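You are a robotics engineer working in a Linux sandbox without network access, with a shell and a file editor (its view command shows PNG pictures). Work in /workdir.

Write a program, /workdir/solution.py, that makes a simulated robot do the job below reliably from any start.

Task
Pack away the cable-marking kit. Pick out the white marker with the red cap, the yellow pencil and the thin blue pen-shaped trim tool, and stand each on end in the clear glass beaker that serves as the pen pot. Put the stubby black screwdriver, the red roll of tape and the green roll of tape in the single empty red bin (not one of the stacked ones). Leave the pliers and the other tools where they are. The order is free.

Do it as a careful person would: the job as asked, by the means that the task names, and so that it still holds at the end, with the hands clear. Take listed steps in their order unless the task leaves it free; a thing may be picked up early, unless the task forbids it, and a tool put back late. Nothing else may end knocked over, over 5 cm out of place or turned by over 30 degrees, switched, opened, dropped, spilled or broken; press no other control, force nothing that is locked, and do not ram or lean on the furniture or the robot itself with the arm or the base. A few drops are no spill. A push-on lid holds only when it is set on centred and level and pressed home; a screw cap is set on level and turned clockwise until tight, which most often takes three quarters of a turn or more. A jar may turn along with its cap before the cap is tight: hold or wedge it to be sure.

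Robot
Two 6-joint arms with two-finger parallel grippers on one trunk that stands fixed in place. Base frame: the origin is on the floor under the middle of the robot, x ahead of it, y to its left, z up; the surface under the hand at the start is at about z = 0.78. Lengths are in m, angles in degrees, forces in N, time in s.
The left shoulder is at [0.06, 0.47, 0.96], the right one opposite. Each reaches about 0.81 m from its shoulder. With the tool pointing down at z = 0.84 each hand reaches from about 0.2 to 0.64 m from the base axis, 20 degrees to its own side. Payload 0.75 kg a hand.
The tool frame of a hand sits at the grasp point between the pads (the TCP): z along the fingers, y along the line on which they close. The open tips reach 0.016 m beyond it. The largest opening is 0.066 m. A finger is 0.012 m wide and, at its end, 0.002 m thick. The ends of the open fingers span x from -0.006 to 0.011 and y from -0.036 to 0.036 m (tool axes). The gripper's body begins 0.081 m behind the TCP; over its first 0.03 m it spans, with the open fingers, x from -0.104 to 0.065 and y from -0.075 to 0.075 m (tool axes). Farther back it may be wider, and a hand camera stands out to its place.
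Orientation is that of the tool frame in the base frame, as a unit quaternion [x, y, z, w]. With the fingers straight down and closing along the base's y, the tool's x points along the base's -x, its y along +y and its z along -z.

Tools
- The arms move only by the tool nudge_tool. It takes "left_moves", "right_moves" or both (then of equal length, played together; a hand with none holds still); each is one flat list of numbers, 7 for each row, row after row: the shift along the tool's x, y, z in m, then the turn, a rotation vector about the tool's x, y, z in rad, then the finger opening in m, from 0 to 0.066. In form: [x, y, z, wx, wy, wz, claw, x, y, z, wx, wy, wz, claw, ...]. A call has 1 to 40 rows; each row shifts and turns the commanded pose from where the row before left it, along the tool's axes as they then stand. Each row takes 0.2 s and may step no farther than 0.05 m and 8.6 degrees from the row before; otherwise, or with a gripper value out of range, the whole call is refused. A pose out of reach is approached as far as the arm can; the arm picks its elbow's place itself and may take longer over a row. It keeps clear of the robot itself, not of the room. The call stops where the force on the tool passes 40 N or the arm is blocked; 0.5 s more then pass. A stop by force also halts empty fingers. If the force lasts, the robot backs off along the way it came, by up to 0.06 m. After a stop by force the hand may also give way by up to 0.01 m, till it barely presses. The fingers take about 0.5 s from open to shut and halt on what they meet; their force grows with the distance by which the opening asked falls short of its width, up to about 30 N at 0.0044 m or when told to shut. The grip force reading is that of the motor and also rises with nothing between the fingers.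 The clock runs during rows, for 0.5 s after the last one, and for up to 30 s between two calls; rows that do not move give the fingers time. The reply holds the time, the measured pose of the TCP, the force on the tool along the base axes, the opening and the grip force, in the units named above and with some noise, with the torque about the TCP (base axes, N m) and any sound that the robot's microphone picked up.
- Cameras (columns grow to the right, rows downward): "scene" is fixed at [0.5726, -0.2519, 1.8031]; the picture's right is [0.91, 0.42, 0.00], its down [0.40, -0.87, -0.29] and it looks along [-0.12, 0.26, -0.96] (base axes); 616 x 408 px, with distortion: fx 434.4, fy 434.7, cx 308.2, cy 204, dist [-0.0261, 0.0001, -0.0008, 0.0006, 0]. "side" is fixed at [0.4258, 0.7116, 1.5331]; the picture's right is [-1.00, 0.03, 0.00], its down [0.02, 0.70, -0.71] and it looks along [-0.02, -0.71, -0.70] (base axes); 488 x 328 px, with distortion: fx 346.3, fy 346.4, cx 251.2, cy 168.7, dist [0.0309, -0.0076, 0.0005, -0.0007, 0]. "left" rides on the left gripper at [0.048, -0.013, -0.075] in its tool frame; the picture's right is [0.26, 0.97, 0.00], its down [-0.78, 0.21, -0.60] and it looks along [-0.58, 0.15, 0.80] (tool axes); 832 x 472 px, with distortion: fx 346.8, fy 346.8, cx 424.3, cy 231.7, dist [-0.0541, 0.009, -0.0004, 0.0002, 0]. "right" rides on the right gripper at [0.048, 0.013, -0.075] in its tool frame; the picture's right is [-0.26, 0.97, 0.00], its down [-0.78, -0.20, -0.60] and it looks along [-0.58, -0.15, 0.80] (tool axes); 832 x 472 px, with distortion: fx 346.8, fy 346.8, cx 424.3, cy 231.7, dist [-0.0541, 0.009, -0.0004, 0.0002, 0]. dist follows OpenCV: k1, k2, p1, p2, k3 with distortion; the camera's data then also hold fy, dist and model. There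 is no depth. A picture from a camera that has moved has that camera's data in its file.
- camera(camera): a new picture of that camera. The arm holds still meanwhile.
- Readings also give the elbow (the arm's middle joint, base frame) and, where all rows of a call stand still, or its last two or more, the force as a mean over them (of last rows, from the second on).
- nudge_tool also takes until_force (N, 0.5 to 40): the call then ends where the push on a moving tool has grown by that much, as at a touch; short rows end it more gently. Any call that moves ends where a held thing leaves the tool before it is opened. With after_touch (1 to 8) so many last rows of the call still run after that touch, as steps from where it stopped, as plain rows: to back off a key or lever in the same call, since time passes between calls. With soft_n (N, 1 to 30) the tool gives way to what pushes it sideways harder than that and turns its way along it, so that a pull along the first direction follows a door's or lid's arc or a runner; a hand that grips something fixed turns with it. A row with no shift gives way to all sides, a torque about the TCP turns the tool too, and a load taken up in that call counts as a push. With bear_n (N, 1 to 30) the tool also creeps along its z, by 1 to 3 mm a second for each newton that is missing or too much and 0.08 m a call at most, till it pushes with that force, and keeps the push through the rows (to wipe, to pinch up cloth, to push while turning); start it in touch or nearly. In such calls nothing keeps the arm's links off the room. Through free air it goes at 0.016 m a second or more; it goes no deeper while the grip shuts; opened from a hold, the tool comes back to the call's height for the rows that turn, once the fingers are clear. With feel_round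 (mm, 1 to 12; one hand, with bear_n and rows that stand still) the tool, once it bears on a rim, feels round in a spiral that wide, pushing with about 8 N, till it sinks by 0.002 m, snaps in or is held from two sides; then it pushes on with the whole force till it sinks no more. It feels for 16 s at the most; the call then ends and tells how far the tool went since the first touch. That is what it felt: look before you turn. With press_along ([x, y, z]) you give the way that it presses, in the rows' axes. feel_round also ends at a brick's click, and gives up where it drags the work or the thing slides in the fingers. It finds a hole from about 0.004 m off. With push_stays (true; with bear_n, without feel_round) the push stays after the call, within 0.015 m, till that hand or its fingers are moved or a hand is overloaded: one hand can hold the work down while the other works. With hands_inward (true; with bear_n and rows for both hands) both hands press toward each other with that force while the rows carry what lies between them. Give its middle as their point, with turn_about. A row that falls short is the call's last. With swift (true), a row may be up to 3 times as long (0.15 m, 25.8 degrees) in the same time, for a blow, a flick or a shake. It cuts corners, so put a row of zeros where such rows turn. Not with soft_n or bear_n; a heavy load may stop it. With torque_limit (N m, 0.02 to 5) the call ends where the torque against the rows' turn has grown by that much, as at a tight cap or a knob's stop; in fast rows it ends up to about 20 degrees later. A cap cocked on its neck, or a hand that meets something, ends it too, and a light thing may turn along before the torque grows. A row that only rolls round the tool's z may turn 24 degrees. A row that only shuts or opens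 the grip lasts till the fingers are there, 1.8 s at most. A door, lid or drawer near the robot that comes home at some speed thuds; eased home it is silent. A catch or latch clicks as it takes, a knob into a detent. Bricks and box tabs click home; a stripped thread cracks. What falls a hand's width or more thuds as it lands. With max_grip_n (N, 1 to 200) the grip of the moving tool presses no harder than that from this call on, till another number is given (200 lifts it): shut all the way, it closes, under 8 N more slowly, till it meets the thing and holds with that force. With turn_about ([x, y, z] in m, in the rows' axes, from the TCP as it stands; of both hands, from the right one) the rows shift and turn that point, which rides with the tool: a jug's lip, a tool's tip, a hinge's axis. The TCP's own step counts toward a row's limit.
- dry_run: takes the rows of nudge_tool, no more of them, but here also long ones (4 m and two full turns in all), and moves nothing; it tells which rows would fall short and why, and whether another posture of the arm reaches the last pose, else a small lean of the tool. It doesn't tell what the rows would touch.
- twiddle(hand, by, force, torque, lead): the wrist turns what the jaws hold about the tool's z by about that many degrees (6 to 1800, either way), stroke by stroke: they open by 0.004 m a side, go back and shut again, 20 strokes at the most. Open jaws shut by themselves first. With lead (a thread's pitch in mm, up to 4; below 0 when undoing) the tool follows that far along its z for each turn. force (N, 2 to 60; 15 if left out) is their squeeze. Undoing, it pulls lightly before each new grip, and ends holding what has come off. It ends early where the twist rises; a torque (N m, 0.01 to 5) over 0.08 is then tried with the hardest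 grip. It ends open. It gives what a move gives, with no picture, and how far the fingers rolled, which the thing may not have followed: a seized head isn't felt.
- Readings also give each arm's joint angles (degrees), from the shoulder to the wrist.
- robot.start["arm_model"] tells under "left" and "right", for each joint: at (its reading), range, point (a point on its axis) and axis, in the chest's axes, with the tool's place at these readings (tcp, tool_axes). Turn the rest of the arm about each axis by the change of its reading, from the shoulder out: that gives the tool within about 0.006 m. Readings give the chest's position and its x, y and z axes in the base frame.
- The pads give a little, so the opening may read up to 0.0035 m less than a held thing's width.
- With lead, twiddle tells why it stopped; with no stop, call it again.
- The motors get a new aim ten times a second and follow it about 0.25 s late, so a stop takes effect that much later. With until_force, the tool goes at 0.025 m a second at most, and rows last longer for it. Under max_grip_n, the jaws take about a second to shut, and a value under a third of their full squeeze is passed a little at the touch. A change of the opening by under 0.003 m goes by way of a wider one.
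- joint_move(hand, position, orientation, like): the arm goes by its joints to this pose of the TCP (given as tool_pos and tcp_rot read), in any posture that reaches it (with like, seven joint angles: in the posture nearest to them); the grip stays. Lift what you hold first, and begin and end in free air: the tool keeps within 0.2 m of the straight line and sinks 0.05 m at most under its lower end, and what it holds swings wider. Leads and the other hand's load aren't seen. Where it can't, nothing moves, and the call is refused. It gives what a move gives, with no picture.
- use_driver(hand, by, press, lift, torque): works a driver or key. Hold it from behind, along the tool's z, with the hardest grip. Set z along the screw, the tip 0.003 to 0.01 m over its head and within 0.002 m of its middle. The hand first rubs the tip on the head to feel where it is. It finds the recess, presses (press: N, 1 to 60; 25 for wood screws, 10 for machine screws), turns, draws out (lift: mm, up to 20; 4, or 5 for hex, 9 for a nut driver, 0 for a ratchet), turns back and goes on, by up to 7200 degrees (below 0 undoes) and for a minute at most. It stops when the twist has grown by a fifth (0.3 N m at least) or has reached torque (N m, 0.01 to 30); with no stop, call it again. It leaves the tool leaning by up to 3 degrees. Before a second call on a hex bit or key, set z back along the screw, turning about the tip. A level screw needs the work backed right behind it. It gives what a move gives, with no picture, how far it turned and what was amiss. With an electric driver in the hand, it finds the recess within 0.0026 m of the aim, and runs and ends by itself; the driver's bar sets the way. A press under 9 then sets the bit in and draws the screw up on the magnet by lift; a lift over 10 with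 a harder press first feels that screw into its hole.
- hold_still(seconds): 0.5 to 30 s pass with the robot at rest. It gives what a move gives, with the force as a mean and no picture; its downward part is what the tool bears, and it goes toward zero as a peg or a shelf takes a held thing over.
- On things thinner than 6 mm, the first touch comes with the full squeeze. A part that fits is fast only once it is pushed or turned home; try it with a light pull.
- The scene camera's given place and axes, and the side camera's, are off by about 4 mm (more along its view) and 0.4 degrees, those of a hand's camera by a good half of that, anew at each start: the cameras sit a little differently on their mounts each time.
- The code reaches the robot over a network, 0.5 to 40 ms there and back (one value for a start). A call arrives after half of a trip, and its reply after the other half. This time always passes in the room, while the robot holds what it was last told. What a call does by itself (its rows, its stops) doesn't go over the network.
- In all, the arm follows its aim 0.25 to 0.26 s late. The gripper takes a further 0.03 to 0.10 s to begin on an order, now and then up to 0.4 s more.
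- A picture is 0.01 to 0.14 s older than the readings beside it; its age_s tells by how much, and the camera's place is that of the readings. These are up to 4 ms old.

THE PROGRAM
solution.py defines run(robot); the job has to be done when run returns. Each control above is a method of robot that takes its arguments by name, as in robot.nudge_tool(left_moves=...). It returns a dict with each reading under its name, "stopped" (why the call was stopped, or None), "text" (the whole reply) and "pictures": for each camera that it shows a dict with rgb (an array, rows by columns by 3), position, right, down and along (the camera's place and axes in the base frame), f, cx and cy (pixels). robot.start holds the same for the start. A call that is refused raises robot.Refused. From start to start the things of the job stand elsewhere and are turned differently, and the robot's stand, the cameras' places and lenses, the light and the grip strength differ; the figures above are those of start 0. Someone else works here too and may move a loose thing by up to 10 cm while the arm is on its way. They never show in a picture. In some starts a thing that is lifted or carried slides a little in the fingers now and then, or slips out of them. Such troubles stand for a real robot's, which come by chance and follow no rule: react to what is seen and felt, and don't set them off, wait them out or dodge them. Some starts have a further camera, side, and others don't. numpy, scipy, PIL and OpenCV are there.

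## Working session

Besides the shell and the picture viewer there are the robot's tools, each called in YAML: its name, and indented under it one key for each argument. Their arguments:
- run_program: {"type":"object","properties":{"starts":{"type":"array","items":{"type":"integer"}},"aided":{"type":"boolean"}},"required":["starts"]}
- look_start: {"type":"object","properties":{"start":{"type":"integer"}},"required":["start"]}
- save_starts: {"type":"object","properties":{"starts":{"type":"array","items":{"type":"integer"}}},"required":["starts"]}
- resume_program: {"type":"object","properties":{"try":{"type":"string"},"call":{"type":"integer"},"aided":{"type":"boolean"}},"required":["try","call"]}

Start 0 reads:
time_s: 0.0
left_tool_pos: [0.3057, 0.1789, 1.0988]
left_tcp_rot: [0.0, 1.0, 0.004, -0.003]
left_force: [-0.1, -0.8, 1.0]
left_ft_torque: [0.04, 0.03, 0.0]
left_gripper_width: 0.0657
left_gripper_force: 0.1
left_joint angles: [49.8, 5.2, 0.0, 76.2, 0.1, 99.3, 49.8]
left_elbow: [0.1154, 0.4035, 1.2539]
right_tool_pos: [0.2779, -0.0821, 1.0849]
right_tcp_rot: [0.0, 1.0, -0.004, -0.003]
right_force: [-0.9, 0.7, 0.3]
right_ft_torque: [-0.09, 0.0, 0.01]
right_gripper_width: 0.066
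right_gripper_force: 0.0
right_joint angles: [60.6, 18.9, 0.0, 59.5, 0.2, 102.3, 60.6]
right_elbow: [0.1339, -0.3357, 1.2259]
chest position: [0.0001, -0.0001, 0.9601]
chest axes: [[1.0, 0.0, 0.0], [0.0, 1.0, 0.0], [0.0, 0.0, 1.0]]
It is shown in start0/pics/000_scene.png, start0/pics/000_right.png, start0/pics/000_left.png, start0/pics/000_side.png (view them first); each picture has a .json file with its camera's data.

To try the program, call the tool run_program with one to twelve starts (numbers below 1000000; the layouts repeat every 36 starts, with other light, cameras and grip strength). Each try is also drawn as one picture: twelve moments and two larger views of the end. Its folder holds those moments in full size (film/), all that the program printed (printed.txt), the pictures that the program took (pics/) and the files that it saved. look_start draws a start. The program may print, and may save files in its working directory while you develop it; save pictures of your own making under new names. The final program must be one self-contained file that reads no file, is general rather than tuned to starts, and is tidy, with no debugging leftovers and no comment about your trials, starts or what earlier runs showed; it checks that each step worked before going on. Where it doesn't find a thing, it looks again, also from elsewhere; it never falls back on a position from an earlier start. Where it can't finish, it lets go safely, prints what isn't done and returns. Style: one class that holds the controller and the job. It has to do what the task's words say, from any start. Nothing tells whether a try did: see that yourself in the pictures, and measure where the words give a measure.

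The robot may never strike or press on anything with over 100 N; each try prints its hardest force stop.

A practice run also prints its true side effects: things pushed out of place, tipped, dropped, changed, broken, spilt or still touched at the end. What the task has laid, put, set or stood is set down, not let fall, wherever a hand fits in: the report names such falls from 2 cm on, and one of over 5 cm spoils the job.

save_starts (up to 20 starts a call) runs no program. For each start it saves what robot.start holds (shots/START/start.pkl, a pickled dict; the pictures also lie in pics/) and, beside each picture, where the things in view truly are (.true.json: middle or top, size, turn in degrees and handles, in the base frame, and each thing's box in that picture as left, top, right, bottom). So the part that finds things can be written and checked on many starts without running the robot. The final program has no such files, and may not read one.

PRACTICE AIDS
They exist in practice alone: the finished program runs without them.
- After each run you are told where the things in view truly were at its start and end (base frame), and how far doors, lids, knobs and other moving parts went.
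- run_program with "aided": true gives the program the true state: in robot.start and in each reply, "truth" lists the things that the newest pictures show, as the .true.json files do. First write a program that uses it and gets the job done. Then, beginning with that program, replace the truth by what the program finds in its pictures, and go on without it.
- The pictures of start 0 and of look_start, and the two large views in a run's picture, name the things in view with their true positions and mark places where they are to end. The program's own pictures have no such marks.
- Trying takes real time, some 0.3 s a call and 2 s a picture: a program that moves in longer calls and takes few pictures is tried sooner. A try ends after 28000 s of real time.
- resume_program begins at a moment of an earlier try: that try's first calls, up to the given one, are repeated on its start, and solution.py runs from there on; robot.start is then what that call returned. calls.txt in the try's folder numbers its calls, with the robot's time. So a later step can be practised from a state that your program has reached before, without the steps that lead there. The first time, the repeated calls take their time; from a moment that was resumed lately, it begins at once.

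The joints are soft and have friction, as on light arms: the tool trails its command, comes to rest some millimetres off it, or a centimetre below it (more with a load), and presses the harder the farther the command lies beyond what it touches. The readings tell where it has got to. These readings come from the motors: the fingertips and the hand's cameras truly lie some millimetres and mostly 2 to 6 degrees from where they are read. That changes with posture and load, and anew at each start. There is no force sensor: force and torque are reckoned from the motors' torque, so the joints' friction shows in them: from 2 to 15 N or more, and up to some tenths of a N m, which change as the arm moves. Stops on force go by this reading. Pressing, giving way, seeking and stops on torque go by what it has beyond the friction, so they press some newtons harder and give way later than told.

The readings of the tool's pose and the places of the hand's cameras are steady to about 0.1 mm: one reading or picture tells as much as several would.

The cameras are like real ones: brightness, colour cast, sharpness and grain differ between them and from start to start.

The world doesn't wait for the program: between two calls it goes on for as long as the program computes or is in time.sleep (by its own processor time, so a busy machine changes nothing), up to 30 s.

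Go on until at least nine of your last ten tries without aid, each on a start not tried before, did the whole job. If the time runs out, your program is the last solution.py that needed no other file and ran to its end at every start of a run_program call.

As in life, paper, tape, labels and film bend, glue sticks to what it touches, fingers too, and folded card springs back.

```bash
cd /workdir; ls -laR . | head -50; nproc; free -g; python3 -c "import cv2, numpy, scipy; print(cv2.__version__, numpy.__version__, scipy.__version__)"; pip list 2>/dev/null
```

```text
.:
total 16
drwxr-xr-x  4 agent agent 4096 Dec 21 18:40 .
drwxr-xr-x 22 root  root  4096 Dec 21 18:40 ..
drwxr-xr-x  2 agent agent 4096 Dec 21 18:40 pics
drwxr-xr-x  3 agent agent 4096 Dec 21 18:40 start0

./pics:
total 8
drwxr-xr-x 2 agent agent 4096 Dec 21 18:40 .
drwxr-xr-x 4 agent agent 4096 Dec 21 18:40 ..

./start0:
total 12
drwxr-xr-x 3 agent agent 4096 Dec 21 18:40 .
drwxr-xr-x 4 agent agent 4096 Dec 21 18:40 ..
drwxr-xr-x 2 agent agent 4096 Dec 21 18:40 pics

./start0/pics:
total 1572
drwxr-xr-x 2 agent agent   4096 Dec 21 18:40 .
drwxr-xr-x 3 agent agent   4096 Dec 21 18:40 ..
-rw-r--r-- 1 agent agent    274 Jan  1  1970 000_left.json
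-rw-r--r-- 1 agent agent 476313 Jan  1  1970 000_left.png
-rw-r--r-- 1 agent agent    278 Jan  1  1970 000_right.json
-rw-r--r-- 1 agent agent 499690 Jan  1  1970 000_right.png
-rw-r--r-- 1 agent agent    277 Jan  1  1970 000_scene.json
-rw-r--r-- 1 agent agent 358008 Jan  1  1970 000_scene.png
-rw-r--r-- 1 agent agent    276 Jan  1  1970 000_side.json
-rw-r--r-- 1 agent agent 243915 Jan  1  1970 000_side.png
2
               total        used        free      shared  buff/cache   available
Mem:               3           0           3           0           0           3
Swap:              0           0           0
4.12.0 2.3.5 1.16.1
```

View /workdir/start0/pics/000_scene.png

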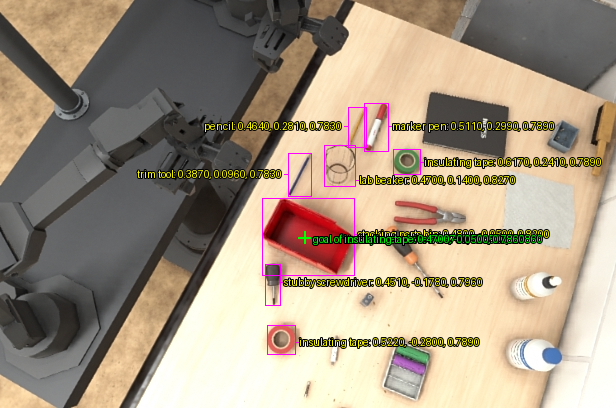

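View /workdir/start0/pics/000_right.png

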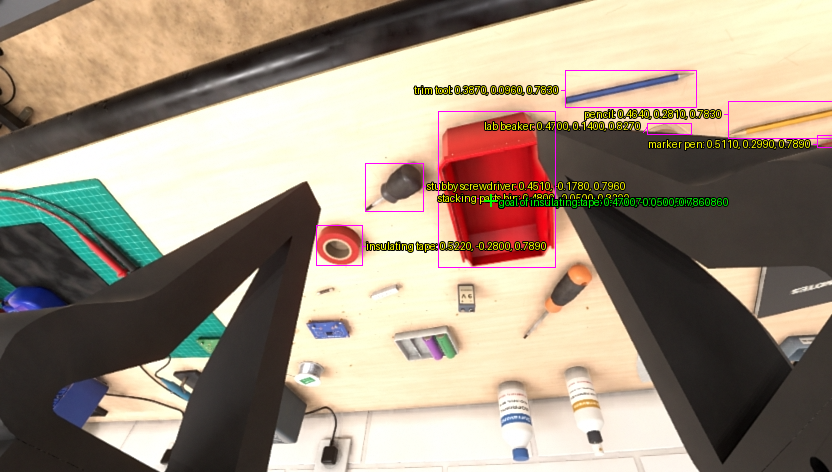

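View /workdir/start0/pics/000_left.png

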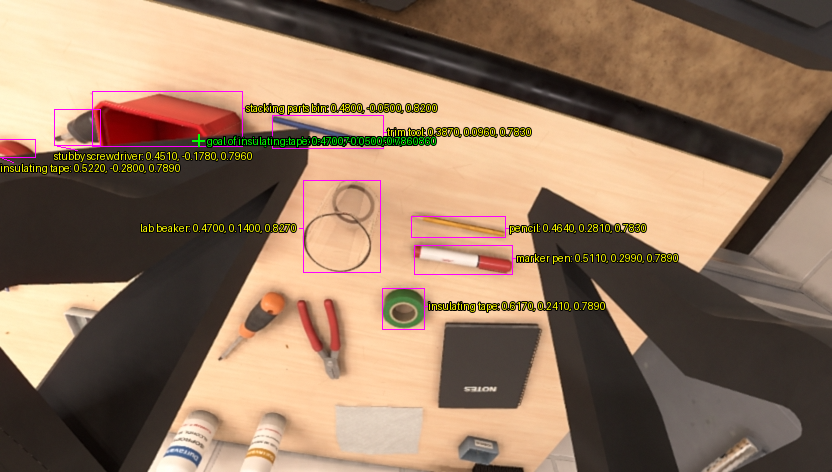

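View /workdir/start0/pics/000_side.png

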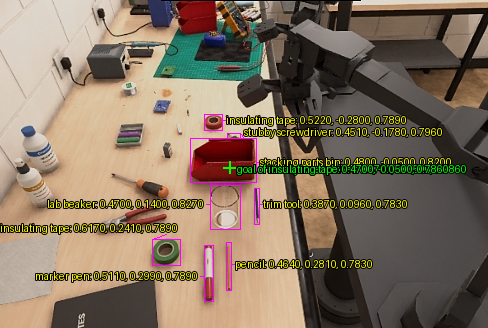

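save_starts:
  starts: [0,1,2,3,4,5,6,7,8,9,10,11,12,13,14,15,16,17,18,19]

```text
shots/0: start.pkl, pics/000_scene.true.json, pics/000_right.true.json, pics/000_left.true.json, pics/000_side.true.json
shots/1: start.pkl, pics/000_scene.true.json, pics/000_right.true.json, pics/000_left.true.json, pics/000_side.true.json
shots/2: start.pkl, pics/000_scene.true.json, pics/000_right.true.json, pics/000_left.true.json, pics/000_side.true.json
shots/3: start.pkl, pics/000_scene.true.json, pics/000_right.true.json, pics/000_left.true.json, pics/000_side.true.json
shots/4: start.pkl, pics/000_scene.true.json, pics/000_right.true.json, pics/000_left.true.json, pics/000_side.true.json
shots/5: start.pkl, pics/000_scene.true.json, pics/000_right.true.json, pics/000_left.true.json, pics/000_side.true.json
shots/6: start.pkl, pics/000_scene.true.json, pics/000_right.true.json, pics/000_left.true.json, pics/000_side.true.json
shots/7: start.pkl, pics/000_scene.true.json, pics/000_right.true.json, pics/000_left.true.json, pics/000_side.true.json
shots/8: start.pkl, pics/000_scene.true.json, pics/000_right.true.json, pics/000_left.true.json, pics/000_side.true.json
shots/9: start.pkl, pics/000_scene.true.json, pics/000_right.true.json, pics/000_left.true.json, pics/000_side.true.json
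shots/10: start.pkl, pics/000_scene.true.json, pics/000_right.true.json, pics/000_left.true.json, pics/000_side.true.json
shots/11: start.pkl, pics/000_scene.true.json, pics/000_right.true.json, pics/000_left.true.json, pics/000_side.true.json
shots/12: start.pkl, pics/000_scene.true.json, pics/000_right.true.json, pics/000_left.true.json, pics/000_side.true.json
shots/13: start.pkl, pics/000_scene.true.json, pics/000_right.true.json, pics/000_left.true.json, pics/000_side.true.json
shots/14: start.pkl, pics/000_scene.true.json, pics/000_right.true.json, pics/000_left.true.json, pics/000_side.true.json
shots/15: start.pkl, pics/000_scene.true.json, pics/000_right.true.json, pics/000_left.true.json, pics/000_side.true.json
shots/16: start.pkl, pics/000_scene.true.json, pics/000_right.true.json, pics/000_left.true.json, pics/000_side.true.json
shots/17: start.pkl, pics/000_scene.true.json, pics/000_right.true.json, pics/000_left.true.json, pics/000_side.true.json
shots/18: start.pkl, pics/000_scene.true.json, pics/000_right.true.json, pics/000_left.true.json, pics/000_side.true.json
shots/19: start.pkl, pics/000_scene.true.json, pics/000_right.true.json, pics/000_left.true.json, pics/000_side.true.json
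```

```bash
cd /workdir; cat start0/pics/*.json; ls -R shots | head -40; ls pics | head
```

```text
{"position": [0.2585, 0.1658, 1.1747], "right": [-0.256, 0.9666, 0.0084], "down": [0.7793, 0.2012, 0.5935], "along": [0.572, 0.1586, -0.8048], "f": 346.8, "cx": 424.3, "cy": 231.7, "fy": 346.8, "dist": [-0.0541, 0.009, -0.0004, 0.0002, 0], "model": "radial", "age_s": 0.103}{"position": [0.2304, -0.0693, 1.1601], "right": [0.2554, 0.9667, -0.0112], "down": [0.7795, -0.1991, 0.5939], "along": [0.572, -0.1604, -0.8045], "f": 346.8, "cx": 424.3, "cy": 231.7, "fy": 346.8, "dist": [-0.0541, 0.009, -0.0004, 0.0002, 0], "model": "radial", "age_s": 0.111}{"position": [0.5726, -0.2519, 1.8031], "right": [0.9062, 0.4228, 0.0], "down": [0.4043, -0.8666, -0.2923], "along": [-0.1236, 0.2649, -0.9563], "f": 434.4, "cx": 308.2, "cy": 204.0, "fy": 434.7, "dist": [-0.0261, 0.0001, -0.0008, 0.0006, 0], "model": "radial", "age_s": 0.099}{"position": [0.4258, 0.7116, 1.5331], "right": [-0.9995, 0.0318, 0.0], "down": [0.0224, 0.7028, -0.711], "along": [-0.0226, -0.7107, -0.7032], "f": 346.3, "cx": 251.2, "cy": 168.7, "fy": 346.4, "dist": [0.0309, -0.0076, 0.0005, -0.0007, 0], "model": "radial", "age_s": 0.107}shots:
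0
1
10
11
12
13
14
15
16
17
18
19
2
3
4
5
6
7
8
9

shots/0:
pics
start.pkl

shots/0/pics:
000_left.json
000_left.png
000_left.true.json
000_right.json
000_right.png
000_right.true.json
000_scene.json
000_scene.png
000_scene.true.json
000_side.json
000_side.png
000_side.true.json
```

save_starts:
  starts: [20,21,22,23,24,25,26,27,28,29,30,31,32,33,34,35,36,37,38,39]

```text
shots/20: start.pkl, pics/000_scene.true.json, pics/000_right.true.json, pics/000_left.true.json, pics/000_side.true.json
shots/21: start.pkl, pics/000_scene.true.json, pics/000_right.true.json, pics/000_left.true.json, pics/000_side.true.json
shots/22: start.pkl, pics/000_scene.true.json, pics/000_right.true.json, pics/000_left.true.json, pics/000_side.true.json
shots/23: start.pkl, pics/000_scene.true.json, pics/000_right.true.json, pics/000_left.true.json, pics/000_side.true.json
shots/24: start.pkl, pics/000_scene.true.json, pics/000_right.true.json, pics/000_left.true.json, pics/000_side.true.json
shots/25: start.pkl, pics/000_scene.true.json, pics/000_right.true.json, pics/000_left.true.json, pics/000_side.true.json
shots/26: start.pkl, pics/000_scene.true.json, pics/000_right.true.json, pics/000_left.true.json, pics/000_side.true.json
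shots/27: start.pkl, pics/000_scene.true.json, pics/000_right.true.json, pics/000_left.true.json, pics/000_side.true.json
shots/28: start.pkl, pics/000_scene.true.json, pics/000_right.true.json, pics/000_left.true.json, pics/000_side.true.json
shots/29: start.pkl, pics/000_scene.true.json, pics/000_right.true.json, pics/000_left.true.json, pics/000_side.true.json
shots/30: start.pkl, pics/000_scene.true.json, pics/000_right.true.json, pics/000_left.true.json, pics/000_side.true.json
shots/31: start.pkl, pics/000_scene.true.json, pics/000_right.true.json, pics/000_left.true.json, pics/000_side.true.json
shots/32: start.pkl, pics/000_scene.true.json, pics/000_right.true.json, pics/000_left.true.json, pics/000_side.true.json
shots/33: start.pkl, pics/000_scene.true.json, pics/000_right.true.json, pics/000_left.true.json, pics/000_side.true.json
shots/34: start.pkl, pics/000_scene.true.json, pics/000_right.true.json, pics/000_left.true.json, pics/000_side.true.json
shots/35: start.pkl, pics/000_scene.true.json, pics/000_right.true.json, pics/000_left.true.json, pics/000_side.true.json
shots/36: start.pkl, pics/000_scene.true.json, pics/000_right.true.json, pics/000_left.true.json, pics/000_side.true.json
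shots/37: start.pkl, pics/000_scene.true.json, pics/000_right.true.json, pics/000_left.true.json, pics/000_side.true.json
shots/38: start.pkl, pics/000_scene.true.json, pics/000_right.true.json, pics/000_left.true.json, pics/000_side.true.json
shots/39: start.pkl, pics/000_scene.true.json, pics/000_right.true.json, pics/000_left.true.json, pics/000_side.true.json
```

```bash
cd /workdir; cat shots/0/pics/000_scene.true.json; echo; python3 -c "
import pickle
d=pickle.load(open('shots/0/start.pkl','rb'))
for k,v in d.items():
    if k=='pictures':
        for c,p in v.items(): print(c,{a:(b if a!='rgb' else b.shape) for a,b in p.items()})
    else: print(k,repr(v))
"
```

```text
{"time_s": 0.0, "things": [{"name": "marker pen", "centre": [0.511, 0.299, 0.789], "size": [0.135, 0.02, 0.018], "yaw": 94.0, "tilt": 0, "foot_top_z": [0.78, 0.798], "box": [364, 103, 388, 151]}, {"name": "lab beaker", "centre": [0.47, 0.14, 0.827], "size": [0.075, 0.071, 0.095], "yaw": -11.0, "tilt": 0, "foot_top_z": [0.78, 0.875], "box": [324, 145, 355, 186]}, {"name": "pencil", "centre": [0.464, 0.281, 0.783], "size": [0.007, 0.12, 0.006], "yaw": 2.0, "tilt": 0, "foot_top_z": [0.78, 0.786], "box": [348, 107, 366, 147]}, {"name": "trim tool", "centre": [0.387, 0.096, 0.783], "size": [0.007, 0.12, 0.006], "yaw": -180.0, "tilt": 0, "foot_top_z": [0.78, 0.786], "box": [288, 153, 311, 196]}, {"name": "stubby screwdriver", "centre": [0.451, -0.178, 0.796], "size": [0.095, 0.036, 0.033], "yaw": -61.0, "tilt": 0, "foot_top_z": [0.78, 0.813], "handles": [[0.438, -0.155, 0.796]], "box": [265, 264, 280, 305]}, {"name": "stacking parts bin", "centre": [0.48, -0.05, 0.82], "size": [0.106, 0.189, 0.08], "yaw": -90.0, "tilt": 0, "foot_top_z": [0.78, 0.859], "box": [262, 198, 354, 275]}, {"name": "insulating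 tape", "centre": [0.522, -0.28, 0.789], "size": [0.062, 0.062, 0.019], "yaw": 172.0, "tilt": 0, "foot_top_z": [0.78, 0.799], "box": [267, 325, 295, 354]}, {"name": "insulating tape", "centre": [0.617, 0.241, 0.789], "size": [0.062, 0.062, 0.019], "yaw": 46.0, "tilt": 0, "foot_top_z": [0.78, 0.799], "box": [393, 149, 420, 174]}]}
stopped None
text 'time_s: 0.0\nleft_tool_pos: [0.3057, 0.1789, 1.0988]\nleft_tcp_rot: [0.0, 1.0, 0.004, -0.003]\nleft_force: [-0.1, -0.8, 1.0]\nleft_ft_torque: [0.04, 0.03, 0.0]\nleft_gripper_width: 0.0657\nleft_gripper_force: 0.1\nleft_joint angles: [49.8, 5.2, 0.0, 76.2, 0.1, 99.3, 49.8]\nleft_elbow: [0.1154, 0.4035, 1.2539]\nright_tool_pos: [0.2779, -0.0821, 1.0849]\nright_tcp_rot: [0.0, 1.0, -0.004, -0.003]\nright_force: [-0.9, 0.7, 0.3]\nright_ft_torque: [-0.09, 0.0, 0.01]\nright_gripper_width: 0.066\nright_gripper_force: 0.0\nright_joint angles: [60.6, 18.9, 0.0, 59.5, 0.2, 102.3, 60.6]\nright_elbow: [0.1339, -0.3357, 1.2259]\nchest position: [0.0001, -0.0001, 0.9601]\nchest axes: [[1.0, 0.0, 0.0], [0.0, 1.0, 0.0], [0.0, 0.0, 1.0]]'
time_s 0.0
left_tool_pos [0.3057, 0.1789, 1.0988]
left_tcp_rot [0.0, 1.0, 0.004, -0.003]
left_force [-0.1, -0.8, 1.0]
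left_ft_torque [0.04, 0.03, 0.0]
left_gripper_width 0.0657
left_gripper_force 0.1
left_joint angles [49.8, 5.2, 0.0, 76.2, 0.1, 99.3, 49.8]
left_elbow [0.1154, 0.4035, 1.2539]
right_tool_pos [0.2779, -0.0821, 1.0849]
right_tcp_rot [0.0, 1.0, -0.004, -0.003]
right_force [-0.9, 0.7, 0.3]
right_ft_torque [-0.09, 0.0, 0.01]
right_gripper_width 0.066
right_gripper_force 0.0
right_joint angles [60.6, 18.9, 0.0, 59.5, 0.2, 102.3, 60.6]
right_elbow [0.1339, -0.3357, 1.2259]
chest position [0.0001, -0.0001, 0.9601]
chest axes [[1.0, 0.0, 0.0], [0.0, 1.0, 0.0], [0.0, 0.0, 1.0]]
scene {'position': array([ 0.5726, -0.2519,  1.8031]), 'right': array([0.9062, 0.4228, 0.    ]), 'down': array([ 0.4043, -0.8666, -0.2923]), 'along': array([-0.1236,  0.2649, -0.9563]), 'f': 434.4, 'cx': 308.2, 'cy': 204.0, 'fy': 434.7, 'dist': array([-0.0261,  0.0001, -0.0008,  0.0006,  0.    ]), 'model': 'radial', 'age_s': 0.099, 'rgb': (408, 616, 3)}
right {'position': array([ 0.2304, -0.0693,  1.1601]), 'right': array([ 0.2554,  0.9667, -0.0112]), 'down': array([ 0.7795, -0.1991,  0.5939]), 'along': array([ 0.572 , -0.1604, -0.8045]), 'f': 346.8, 'cx': 424.3, 'cy': 231.7, 'fy': 346.8, 'dist': array([-0.0541,  0.009 , -0.0004,  0.0002,  0.    ]), 'model': 'radial', 'age_s': 0.111, 'rgb': (472, 832, 3)}
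left {'position': array([0.2585, 0.1658, 1.1747]), 'right': array([-0.256 ,  0.9666,  0.0084]), 'down': array([0.7793, 0.2012, 0.5935]), 'along': array([ 0.572 ,  0.1586, -0.8048]), 'f': 346.8, 'cx': 424.3, 'cy': 231.7, 'fy': 346.8, 'dist': array([-0.0541,  0.009 , -0.0004,  0.0002,  0.    ]), 'model': 'radial', 'age_s': 0.103, 'rgb': (472, 832, 3)}
side {'position': array([0.4258, 0.7116, 1.5331]), 'right': array([-0.9995,  0.0318,  0.    ]), 'down': array([ 0.0224,  0.7028, -0.711 ]), 'along': array([-0.0226, -0.7107, -0.7032]), 'f': 346.3, 'cx': 251.2, 'cy': 168.7, 'fy': 346.4, 'dist': array([ 0.0309, -0.0076,  0.0005, -0.0007,  0.    ]), 'model': 'radial', 'age_s': 0.107, 'rgb': (328, 488, 3)}
arm_model {'left': {'at': [49.81, 5.2, 0.0, 76.15, 0.08, 99.31, 49.76], 'range': [[-175.0, 175.0], [-104.0, 70.0], [0.0, 0.0], [2.0, 178.0], [-175.0, 175.0], [-105.0, 126.0], [-175.0, 175.0]], 'point': [[0.06, 0.47, -0.0481], [0.06, 0.47, 0.0], [0.06, 0.47, 0.0], [0.1158, 0.4039, 0.2934], [0.2434, 0.2529, 0.3234], [0.3072, 0.1774, 0.3385], [0.3063, 0.1782, 0.2337]], 'axis': [[0.0, 0.0, -1.0], [0.7639, 0.6453, 0.0], [0.0, 0.0, 0.0], [0.7639, 0.6453, 0.0], [-0.638, 0.7552, -0.1504], [0.7641, 0.6451, -0.0013], [0.0085, -0.008, 0.9999]], 'slides': [False, False, False, False, False, False, False], 'tcp': [0.3056, 0.179, 0.1388], 'tool_axes': [[-1.0, 0.0004, 0.0077], [0.0004, 1.0, 0.008], [-0.0077, 0.008, -0.9999]]}, 'right': {'at': [60.61, 18.88, 0.0, 59.54, 0.17, 102.28, 60.58], 'range': [[-175.0, 175.0], [-104.0, 70.0], [0.0, 0.0], [2.0, 178.0], [-175.0, 175.0], [-105.0, 126.0], [-175.0, 175.0]], 'point': [[0.06, -0.47, -0.048], [0.06, -0.47, 0.0], [0.06, -0.47, 0.0], [0.1353, -0.3363, 0.2646], [0.2314, -0.1656, 0.3047], [0.2795, -0.0802, 0.3248], [0.2786, -0.0812, 0.2201]], 'axis':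 [[0.0, 0.0, 1.0], [-0.8713, 0.4907, 0.0], [0.0, 0.0, 0.0], [-0.8713, 0.4907, 0.0], [0.4807, 0.8536, 0.2008], [-0.8716, 0.4902, 0.0029], [-0.0085, -0.0092, -0.9999]], 'slides': [False, False, False, False, False, False, False], 'tcp': [0.2779, -0.0821, 0.1251], 'tool_axes': [[-1.0, -0.0004, 0.0077], [-0.0004, 1.0, -0.0092], [-0.0077, -0.0092, -0.9999]]}}
```

```bash
cd /workdir; mkdir -p dev view; cat > dev/mont.py <<'E'
import pickle,sys,numpy as np,cv2
def mont(ims,cols,name,scale=1):
    h=max(i.shape[0] for i in ims);w=max(i.shape[1] for i in ims)
    rows=(len(ims)+cols-1)//cols
    M=np.zeros((rows*h,cols*w,3),np.uint8)
    for k,i in enumerate(ims):
        r,c=divmod(k,cols);M[r*h:r*h+i.shape[0],c*w:c*w+i.shape[1]]=i
    if scale!=1:M=cv2.resize(M,None,fx=scale,fy=scale,interpolation=cv2.INTER_AREA if scale<1 else cv2.INTER_CUBIC)
    cv2.imwrite(name,M[:,:,::-1])
if __name__=='__main__':
    cam=sys.argv[1];a,b=int(sys.argv[2]),int(sys.argv[3])
    ims=[]
    for s in range(a,b):
        d=pickle.load(open(f'shots/{s}/start.pkl','rb'))
        if cam not in d['pictures']: continue
        im=d['pictures'][cam]['rgb'].copy()
        cv2.putText(im,str(s),(5,25),0,0.8,(255,255,0),2)
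        ims.append(im)
    mont(ims,3,f'view/m_{cam}_{a}.png',float(sys.argv[4]) if len(sys.argv)>4 else 1)
E
python3 dev/mont.py scene 0 12; python3 dev/mont.py scene 12 24; python3 dev/mont.py scene 24 36
python3 - <<'E'
import json,pickle,glob
for s in range(40):
    T={}
    for f in glob.glob(f'shots/{s}/pics/*.true.json'):
        for t in json.load(open(f))['things']:
            T[(t['name'],tuple(t['centre']))]=t
    d=pickle.load(open(f'shots/{s}/start.pkl','rb'))
    print(s,list(d['pictures']),d['left_tool_pos'],d['right_tool_pos'],d['pictures']['scene']['position'],d['pictures']['scene']['f'], d['pictures']['left']['f'])
    print('    ','; '.join(f"{k[0][:6]} {t['centre'][0]:.3f},{t['centre'][1]:.3f},{t['centre'][2]:.3f} {t['yaw']:.0f}" for k,t in sorted(T.items())))
E
```

```text
0 ['scene', 'right', 'left', 'side'] [0.3057, 0.1789, 1.0988] [0.2779, -0.0821, 1.0849] [ 0.5726 -0.2519  1.8031] 434.4 346.8
     insula 0.522,-0.280,0.789 172; insula 0.617,0.241,0.789 46; lab be 0.470,0.140,0.827 -11; marker 0.511,0.299,0.789 94; pencil 0.464,0.281,0.783 2; stacki 0.480,-0.050,0.820 -90; stubby 0.451,-0.178,0.796 -61; trim t 0.387,0.096,0.783 -180
1 ['scene', 'right', 'left', 'side'] [0.2843, 0.0582, 1.094] [0.3541, -0.2227, 1.062] [ 0.6696 -0.336   2.1641] 533.7 346.8
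     blacke 0.570,-0.450,0.783 10; cross  0.680,-0.090,0.795 -28; insula 0.488,-0.329,0.789 132; insula 0.648,0.131,0.789 104; lab be 0.461,0.009,0.827 -19; marker 0.315,0.150,0.789 -177; nine v 0.610,-0.220,0.804 -102; pencil 0.422,0.183,0.783 20; power  0.590,-0.350,0.785 -75; stacki 0.336,-0.109,0.820 -86; stubby 0.306,-0.417,0.796 119; trim t 0.346,0.016,0.783 52
2 ['scene', 'right', 'left', 'side'] [0.2801, 0.0762, 1.0603] [0.3589, -0.2146, 1.0613] [ 0.5876 -0.1621  1.8335] 401.2 346.8
     blacke 0.620,-0.400,0.783 10; insula 0.523,-0.285,0.789 -19; insula 0.554,0.143,0.789 55; lab be 0.564,0.047,0.827 -4; marker 0.433,0.288,0.789 59; nine v 0.660,-0.170,0.804 -102; pencil 0.421,0.110,0.783 165; power  0.640,-0.300,0.785 -75; stacki 0.401,-0.100,0.820 80; stubby 0.451,-0.363,0.796 -176; trim t 0.382,0.014,0.783 88
3 ['scene', 'right', 'left', 'side'] [0.3249, 0.1416, 1.0612] [0.28, -0.0749, 1.0598] [ 0.8194 -0.0195  2.1769] 533.7 346.8
     insula 0.540,-0.318,0.789 -117; insula 0.564,0.223,0.789 132; lab be 0.541,0.112,0.827 -75; marker 0.419,0.324,0.789 -142; pencil 0.323,0.177,0.783 -65; stacki 0.467,-0.050,0.820 -122; stubby 0.325,-0.217,0.796 -80; trim t 0.381,0.094,0.783 93
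4 ['scene', 'right', 'left', 'side'] [0.2774, 0.0843, 1.0609] [0.3202, -0.1516, 1.0618] [0.6391 0.203  1.7912] 394.8 346.8
     insula 0.566,-0.312,0.789 -153; insula 0.653,0.188,0.789 61; lab be 0.597,0.020,0.827 106; marker 0.447,0.239,0.789 164; pencil 0.561,0.219,0.783 2; stacki 0.401,-0.151,0.820 -5; stubby 0.423,-0.333,0.796 -15; trim t 0.468,0.067,0.783 -45
5 ['scene', 'right', 'left', 'side'] [0.2812, 0.0722, 1.0817] [0.3088, -0.1736, 1.1118] [ 0.5969 -0.0588  1.8453] 495.1 346.8
     insula 0.456,-0.424,0.789 0; insula 0.557,0.150,0.789 53; lab be 0.403,0.083,0.827 131; marker 0.432,0.215,0.789 127; nine v 0.610,-0.220,0.804 -102; pencil 0.285,0.174,0.783 95; stacki 0.445,-0.125,0.820 -163; stubby 0.346,-0.337,0.796 73; trim t 0.294,-0.097,0.783 16
6 ['scene', 'right', 'left', 'side'] [0.2675, 0.1131, 1.0898] [0.2722, -0.0994, 1.0607] [0.5178 0.0785 1.8309] 533.7 346.8
     insula 0.541,-0.309,0.789 157; insula 0.576,0.154,0.789 -161; lab be 0.562,-0.004,0.827 77; marker 0.414,0.228,0.789 13; pencil 0.353,0.108,0.783 135; stacki 0.453,-0.128,0.820 98; stubby 0.366,-0.278,0.796 -146; trim t 0.473,0.050,0.783 6
7 ['scene', 'right', 'left', 'side'] [0.326, 0.1387, 1.0612] [0.3128, -0.1668, 1.0616] [ 0.5496 -0.0949  1.8208] 412.3 346.8
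     insula 0.525,-0.299,0.789 -113; insula 0.572,0.179,0.789 104; lab be 0.565,0.014,0.827 -92; marker 0.407,0.216,0.789 8; nine v 0.660,-0.170,0.804 -102; pencil 0.350,0.110,0.783 -139; power  0.640,-0.300,0.785 -75; stacki 0.399,-0.101,0.820 -92; stubby 0.444,-0.277,0.796 87; trim t 0.434,0.117,0.783 22
8 ['scene', 'right', 'left', 'side'] [0.3456, 0.236, 1.0617] [0.2809, -0.0707, 1.0605] [ 0.5825 -0.1944  1.8389] 430.6 346.8
     insula 0.592,-0.280,0.789 123; insula 0.720,0.253,0.789 179; lab be 0.496,0.140,0.827 80; marker 0.587,0.233,0.789 91; pencil 0.426,0.327,0.783 -161; stacki 0.590,-0.043,0.820 3; stubby 0.441,-0.193,0.796 -62; trim t 0.472,0.001,0.783 -137
9 ['scene', 'right', 'left', 'side'] [0.3136, 0.1655, 1.0614] [0.3258, -0.1399, 1.0615] [0.666  0.0326 1.8156] 434.4 346.8
     blacke 0.570,-0.350,0.783 10; insula 0.514,-0.233,0.789 88; insula 0.685,0.236,0.789 -3; lab be 0.439,0.096,0.827 67; marker 0.413,0.313,0.789 -84; nine v 0.610,-0.120,0.804 -102; pencil 0.356,0.192,0.783 114; pliers 0.673,0.128,0.788 18; power  0.590,-0.250,0.785 -75; stacki 0.440,-0.050,0.820 83; stubby 0.386,-0.276,0.796 65; trim t 0.323,0.085,0.783 123
10 ['scene', 'right', 'left', 'side'] [0.2584, 0.1331, 1.1168] [0.2636, -0.1215, 1.1085] [0.6525 0.2596 1.8033] 391.7 346.8
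     insula 0.563,-0.322,0.789 164; insula 0.708,0.194,0.789 31; lab be 0.548,-0.027,0.827 -71; marker 0.470,0.322,0.789 -40; pencil 0.320,0.203,0.783 125; stacki 0.384,-0.084,0.820 -7; stubby 0.335,-0.359,0.796 -38; trim t 0.346,0.117,0.783 -96
11 ['scene', 'right', 'left', 'side'] [0.3122, 0.1672, 1.0613] [0.3229, -0.1454, 1.0605] [0.5533 0.2177 1.8648] 459.0 346.8
     insula 0.565,-0.373,0.789 -1; insula 0.663,0.196,0.789 64; lab be 0.614,0.047,0.827 165; marker 0.520,0.296,0.789 75; pencil 0.414,0.287,0.783 98; stacki 0.399,-0.052,0.820 91; stubby 0.495,-0.244,0.796 -171; trim t 0.501,0.072,0.783 -129
12 ['scene', 'right', 'left', 'side'] [0.3259, 0.1397, 1.0612] [0.392, -0.2635, 1.0619] [ 0.587  -0.3292  1.8031] 388.6 346.8
     blacke 0.620,-0.450,0.783 10; insula 0.462,-0.378,0.789 -44; insula 0.646,0.149,0.789 -90; lab be 0.549,0.120,0.827 4; marker 0.424,0.182,0.789 7; nine v 0.660,-0.220,0.804 -102; pencil 0.403,0.082,0.783 -77; power  0.640,-0.350,0.785 -75; stacki 0.496,-0.149,0.820 114; stubby 0.337,-0.353,0.796 156; trim t 0.430,-0.006,0.783 87
13 ['scene', 'right', 'left', 'side'] [0.2777, 0.0862, 1.0947] [0.3078, -0.1753, 1.0618] [ 0.5591 -0.3045  1.8321] 466.0 346.8
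     insula 0.503,-0.148,0.789 -147; insula 0.664,0.199,0.789 -81; lab be 0.548,0.078,0.827 28; marker 0.442,0.110,0.789 -71; nine v 0.660,-0.170,0.804 -102; pencil 0.335,0.085,0.783 120; power  0.640,-0.300,0.785 -75; stacki 0.384,-0.191,0.820 3; stubby 0.443,-0.354,0.796 -48; trim t 0.512,-0.029,0.783 -56
14 ['scene', 'right', 'left', 'side'] [0.3158, 0.1615, 1.061] [0.3209, -0.1486, 1.061] [0.5558 0.048  1.8732] 379.4 346.8
     blacke 0.570,-0.400,0.783 10; insula 0.420,-0.234,0.789 -175; insula 0.697,0.200,0.789 36; lab be 0.418,0.090,0.827 177; marker 0.394,0.285,0.789 -17; nine v 0.610,-0.170,0.804 -102; pencil 0.321,0.157,0.783 164; power  0.590,-0.300,0.785 -75; stacki 0.501,-0.080,0.820 2; stubby 0.478,-0.334,0.796 144; trim t 0.270,0.015,0.783 -49
15 ['scene', 'right', 'left', 'side'] [0.3199, 0.1534, 1.0613] [0.3159, -0.1599, 1.0618] [ 0.619  -0.0191  1.803 ] 480.9 346.8
     insula 0.474,-0.262,0.789 -134; insula 0.609,0.178,0.789 -100; lab be 0.473,0.063,0.827 167; marker 0.394,0.283,0.789 -140; nine v 0.610,-0.170,0.804 -102; pencil 0.291,0.137,0.783 -74; pliers 0.673,0.078,0.788 18; power  0.590,-0.300,0.785 -75; stacki 0.397,-0.098,0.820 -91; stubby 0.291,-0.309,0.796 117; trim t 0.329,-0.001,0.783 -115
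16 ['scene', 'right', 'left', 'side'] [0.3076, 0.1754, 1.092] [0.2633, -0.1215, 1.097] [5.0730e-01 9.0000e-04 2.2604e+00] 533.7 346.8
     insula 0.532,-0.345,0.789 27; insula 0.614,0.180,0.789 -166; lab be 0.463,0.086,0.827 -148; marker 0.535,0.312,0.789 123; pencil 0.413,0.261,0.783 175; stacki 0.367,-0.133,0.820 -137; stubby 0.370,-0.328,0.796 89; trim t 0.334,0.078,0.783 20
17 ['scene', 'right', 'left', 'side'] [0.3171, 0.1584, 1.061] [0.2824, -0.0667, 1.0602] [0.5932 0.2319 1.8042] 443.7 346.8
     insula 0.518,-0.309,0.789 137; insula 0.606,0.239,0.789 -24; lab be 0.504,0.076,0.827 123; marker 0.533,0.244,0.789 97; pencil 0.406,0.264,0.783 -121; stacki 0.432,-0.071,0.820 -93; stubby 0.401,-0.297,0.796 -42; trim t 0.371,0.166,0.783 -84
18 ['scene', 'right', 'left', 'side'] [0.2759, 0.0898, 1.0607] [0.273, -0.0973, 1.0607] [ 0.3103 -0.0654  1.9008] 393.1 346.8
     insula 0.552,-0.297,0.789 -131; insula 0.660,0.202,0.789 115; lab be 0.551,0.069,0.827 -100; marker 0.533,0.322,0.789 -101; pencil 0.435,0.085,0.783 -10; stacki 0.401,-0.191,0.820 21; stubby 0.427,-0.366,0.796 -53; trim t 0.336,0.102,0.783 68
19 ['scene', 'right', 'left', 'side'] [0.2744, 0.0941, 1.0605] [0.3203, -0.1505, 1.0614] [ 0.5405 -0.3238  1.8352] 374.7 346.8
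     cross  0.680,-0.090,0.795 -28; insula 0.481,-0.376,0.789 18; insula 0.684,0.141,0.789 -40; lab be 0.466,0.048,0.827 -150; marker 0.492,0.290,0.789 -106; nine v 0.610,-0.220,0.804 -102; pencil 0.342,0.148,0.783 11; power  0.590,-0.350,0.785 -75; stacki 0.335,-0.167,0.820 147; stubby 0.344,-0.389,0.796 106; trim t 0.352,0.011,0.783 22
20 ['scene', 'right', 'left', 'side'] [0.3558, 0.2193, 1.0614] [0.2775, -0.0843, 1.0895] [ 0.3029 -0.2559  2.1802] 533.7 346.8
     insula 0.450,-0.276,0.789 -5; insula 0.566,0.238,0.789 63; lab be 0.462,0.174,0.827 66; marker 0.334,0.334,0.789 -165; nine v 0.610,-0.120,0.804 -102; pencil 0.306,0.213,0.783 -107; pliers 0.673,0.128,0.788 18; stacki 0.358,-0.022,0.820 -157; stubby 0.282,-0.219,0.796 -39; trim t 0.284,0.164,0.783 90
21 ['scene', 'right', 'left', 'side'] [0.2768, 0.0862, 1.0868] [0.3088, -0.1732, 1.0612] [0.6691 0.1159 1.8098] 466.0 346.8
     insula 0.567,-0.339,0.789 -96; insula 0.617,0.120,0.789 4; lab be 0.593,-0.060,0.827 112; marker 0.536,0.231,0.789 -60; pencil 0.378,0.098,0.783 -30; stacki 0.448,-0.165,0.820 -1; stubby 0.369,-0.392,0.796 80; trim t 0.464,-0.010,0.783 -128
22 ['scene', 'right', 'left', 'side'] [0.3128, 0.1669, 1.0604] [0.2608, -0.127, 1.1038] [0.501  0.2713 1.7982] 455.5 346.8
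     insula 0.544,-0.312,0.789 143; insula 0.621,0.206,0.789 -94; lab be 0.469,0.095,0.827 -3; marker 0.490,0.298,0.789 -165; pencil 0.316,0.178,0.783 12; stacki 0.417,-0.093,0.820 -112; stubby 0.382,-0.379,0.796 -24; trim t 0.346,0.061,0.783 106
23 ['scene', 'right', 'left', 'side'] [0.3164, 0.1597, 1.0611] [0.2832, -0.0631, 1.0926] [0.5061 0.0788 2.2238] 533.7 346.8
     insula 0.564,-0.250,0.789 115; insula 0.619,0.232,0.789 -172; lab be 0.399,0.144,0.827 -138; marker 0.534,0.273,0.789 -91; pencil 0.440,0.319,0.783 -150; stacki 0.533,-0.057,0.820 179; stubby 0.404,-0.197,0.796 101; trim t 0.546,0.110,0.783 -9
24 ['scene', 'right', 'left', 'side'] [0.3445, 0.238, 1.0618] [0.2839, -0.061, 1.0983] [0.5763 0.2459 1.8098] 441.5 346.8
     insula 0.496,-0.287,0.789 -120; insula 0.671,0.224,0.789 174; lab be 0.478,0.205,0.827 -78; marker 0.383,0.304,0.789 -16; nine v 0.610,-0.120,0.804 -102; pencil 0.316,0.192,0.783 -28; pliers 0.673,0.128,0.788 18; stacki 0.467,-0.047,0.820 -1; stubby 0.294,-0.189,0.796 -73; trim t 0.299,0.002,0.783 55
25 ['scene', 'right', 'left', 'side'] [0.3227, 0.1469, 1.0606] [0.3274, -0.1353, 1.0606] [ 0.6244 -0.1003  1.7712] 523.7 346.8
     insula 0.397,-0.269,0.789 24; insula 0.507,0.216,0.789 -1; lab be 0.510,0.058,0.827 122; marker 0.387,0.221,0.789 -35; nine v 0.610,-0.170,0.804 -102; pencil 0.313,0.043,0.783 -80; pliers 0.673,0.078,0.788 18; power  0.590,-0.300,0.785 -75; stacki 0.374,-0.129,0.820 90; stubby 0.271,-0.325,0.796 -27; trim t 0.301,0.080,0.783 90
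26 ['scene', 'right', 'left', 'side'] [0.3609, 0.212, 1.0617] [0.2813, -0.0695, 1.0597] [0.5718 0.1889 1.8458] 424.1 346.8
     insula 0.484,-0.311,0.789 -51; insula 0.572,0.254,0.789 11; lab be 0.517,0.078,0.827 -42; marker 0.448,0.305,0.789 -69; nine v 0.610,-0.120,0.804 -102; pencil 0.353,0.260,0.783 27; pliers 0.673,0.128,0.788 18; power  0.590,-0.250,0.785 -75; stacki 0.331,-0.067,0.820 62; stubby 0.357,-0.266,0.796 -20; trim t 0.397,0.100,0.783 34
27 ['scene', 'right', 'left', 'side'] [0.2777, 0.085, 1.0607] [0.3505, -0.2287, 1.086] [ 0.6957 -0.2371  2.1685] 533.7 346.8
     blacke 0.570,-0.450,0.783 10; insula 0.517,-0.181,0.789 -70; insula 0.659,0.146,0.789 -81; lab be 0.474,0.012,0.827 -144; marker 0.376,0.203,0.789 171; nine v 0.610,-0.220,0.804 -102; pencil 0.290,-0.002,0.783 -67; power  0.590,-0.350,0.785 -75; stacki 0.330,-0.162,0.820 96; stubby 0.460,-0.378,0.796 -120; trim t 0.326,0.057,0.783 97
28 ['scene', 'right', 'left', 'side'] [0.3591, 0.2147, 1.0609] [0.286, -0.0467, 1.0602] [ 0.4504 -0.0332  1.8744] 357.1 346.8
     insula 0.463,-0.272,0.789 -36; insula 0.580,0.206,0.789 -63; lab be 0.560,0.102,0.827 -177; marker 0.519,0.365,0.789 34; pencil 0.402,0.285,0.783 -169; stacki 0.484,-0.017,0.820 -96; stubby 0.436,-0.170,0.796 143; trim t 0.331,0.143,0.783 -14
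29 ['scene', 'right', 'left', 'side'] [0.3243, 0.1433, 1.0607] [0.3274, -0.1355, 1.0609] [0.6807 0.322  2.1131] 533.7 346.8
     insula 0.564,-0.187,0.789 118; insula 0.603,0.182,0.789 -88; lab be 0.516,0.085,0.827 120; marker 0.503,0.275,0.789 26; nine v 0.660,-0.170,0.804 -102; pencil 0.336,0.216,0.783 45; stacki 0.391,-0.119,0.820 102; stubby 0.386,-0.370,0.796 92; trim t 0.361,0.015,0.783 127
30 ['scene', 'right', 'left', 'side'] [0.3549, 0.2224, 1.0615] [0.284, -0.0602, 1.0808] [ 0.4411 -0.0641  1.8673] 420.7 346.8
     insula 0.506,-0.170,0.789 152; insula 0.624,0.257,0.789 84; lab be 0.519,0.193,0.827 68; marker 0.418,0.246,0.789 -83; nine v 0.610,-0.120,0.804 -102; pencil 0.271,0.286,0.783 43; pliers 0.673,0.128,0.788 18; stacki 0.369,-0.108,0.820 179; stubby 0.438,-0.292,0.796 88; trim t 0.454,0.047,0.783 71
31 ['scene', 'right', 'left', 'side'] [0.3693, 0.2693, 1.0873] [0.2838, -0.059, 1.0601] [ 0.4769 -0.1176  1.8521] 398.6 346.8
     insula 0.515,-0.203,0.789 5; insula 0.558,0.232,0.789 70; lab be 0.461,0.132,0.827 82; marker 0.441,0.356,0.789 127; nine v 0.610,-0.120,0.804 -102; pencil 0.281,0.270,0.783 109; pliers 0.673,0.128,0.788 18; stacki 0.447,-0.057,0.820 -113; stubby 0.375,-0.298,0.796 -72; trim t 0.295,0.007,0.783 162
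32 ['scene', 'right', 'left', 'side'] [0.3246, 0.1425, 1.0612] [0.3076, -0.175, 1.1055] [0.7255 0.1972 2.1384] 533.7 346.8
     insula 0.447,-0.371,0.789 -29; insula 0.567,0.145,0.789 91; lab be 0.412,0.024,0.827 -2; marker 0.345,0.269,0.789 159; nine v 0.610,-0.220,0.804 -102; pencil 0.321,0.171,0.783 -64; stacki 0.396,-0.125,0.820 88; stubby 0.387,-0.243,0.796 -139; trim t 0.329,0.009,0.783 -9
33 ['scene', 'right', 'left', 'side'] [0.2736, 0.0984, 1.0949] [0.2729, -0.0982, 1.0612] [ 0.4961 -0.0766  1.8554] 427.7 346.8
     insula 0.519,-0.255,0.789 150; insula 0.635,0.206,0.789 159; lab be 0.431,0.064,0.827 7; marker 0.491,0.282,0.789 -79; pencil 0.357,0.191,0.783 41; stacki 0.457,-0.109,0.820 102; stubby 0.396,-0.325,0.796 99; trim t 0.322,0.028,0.783 125
34 ['scene', 'right', 'left', 'side'] [0.3078, 0.1756, 1.1174] [0.2819, -0.0675, 1.0608] [0.454  0.11   1.8806] 330.3 346.8
     insula 0.458,-0.306,0.789 -153; insula 0.690,0.240,0.789 -32; lab be 0.462,0.121,0.827 -102; marker 0.496,0.347,0.789 -69; nine v 0.610,-0.120,0.804 -102; pencil 0.310,0.271,0.783 173; stacki 0.457,-0.071,0.820 158; stubby 0.359,-0.283,0.796 63; trim t 0.283,0.125,0.783 36
35 ['scene', 'right', 'left', 'side'] [0.3673, 0.2563, 1.0617] [0.2708, -0.1045, 1.0894] [ 0.6749 -0.105   1.8342] 422.3 346.8
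     insula 0.483,-0.311,0.789 164; insula 0.546,0.251,0.789 -107; lab be 0.517,0.102,0.827 53; marker 0.384,0.366,0.789 35; nine v 0.610,-0.120,0.804 -102; notebo 0.670,0.410,0.786 -77; pencil 0.348,0.213,0.783 -136; pliers 0.673,0.128,0.788 18; stacki 0.323,-0.139,0.820 88; stubby 0.484,-0.175,0.796 -159; trim t 0.333,0.063,0.783 -76
36 ['scene', 'right', 'left', 'side'] [0.3049, 0.1797, 1.1058] [0.2816, -0.0663, 1.0609] [0.3938 0.2419 1.8395] 492.9 346.8
     insula 0.522,-0.280,0.789 172; insula 0.617,0.241,0.789 46; lab be 0.470,0.140,0.827 -11; marker 0.511,0.299,0.789 94; pencil 0.464,0.281,0.783 2; stacki 0.480,-0.050,0.820 -90; stubby 0.451,-0.178,0.796 -61; trim t 0.387,0.096,0.783 180
37 ['scene', 'right', 'left', 'side'] [0.2772, 0.085, 1.0605] [0.3228, -0.1458, 1.0612] [ 0.5645 -0.3153  1.8262] 395.5 346.8
     cross  0.680,-0.090,0.795 -28; insula 0.488,-0.329,0.789 132; insula 0.648,0.131,0.789 104; lab be 0.461,0.010,0.827 -19; marker 0.315,0.150,0.789 -177; nine v 0.610,-0.220,0.804 -102; pencil 0.422,0.183,0.783 20; power  0.590,-0.350,0.785 -75; stacki 0.336,-0.109,0.820 -86; stubby 0.306,-0.417,0.796 119; trim t 0.346,0.016,0.783 52
38 ['scene', 'right', 'left', 'side'] [0.2726, 0.0994, 1.0605] [0.3611, -0.2105, 1.0608] [ 0.4205 -0.0693  1.8708] 382.8 346.8
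     blacke 0.620,-0.400,0.783 10; insula 0.523,-0.285,0.789 -19; insula 0.554,0.143,0.789 55; lab be 0.564,0.047,0.827 -3; marker 0.433,0.288,0.789 59; nine v 0.660,-0.170,0.804 -102; pencil 0.421,0.110,0.783 165; power  0.640,-0.300,0.785 -75; stacki 0.401,-0.100,0.820 80; stubby 0.451,-0.363,0.796 -176; trim t 0.382,0.014,0.783 88
39 ['scene', 'right', 'left', 'side'] [0.3491, 0.2317, 1.0615] [0.276, -0.0899, 1.0598] [ 0.6176 -0.1267  1.8653] 389.7 346.8
     insula 0.540,-0.318,0.789 -117; insula 0.564,0.223,0.789 132; lab be 0.541,0.112,0.827 -75; marker 0.419,0.324,0.789 -142; pencil 0.323,0.177,0.783 -65; stacki 0.467,-0.050,0.820 -122; stubby 0.325,-0.217,0.796 -80; trim t 0.381,0.094,0.783 93
```

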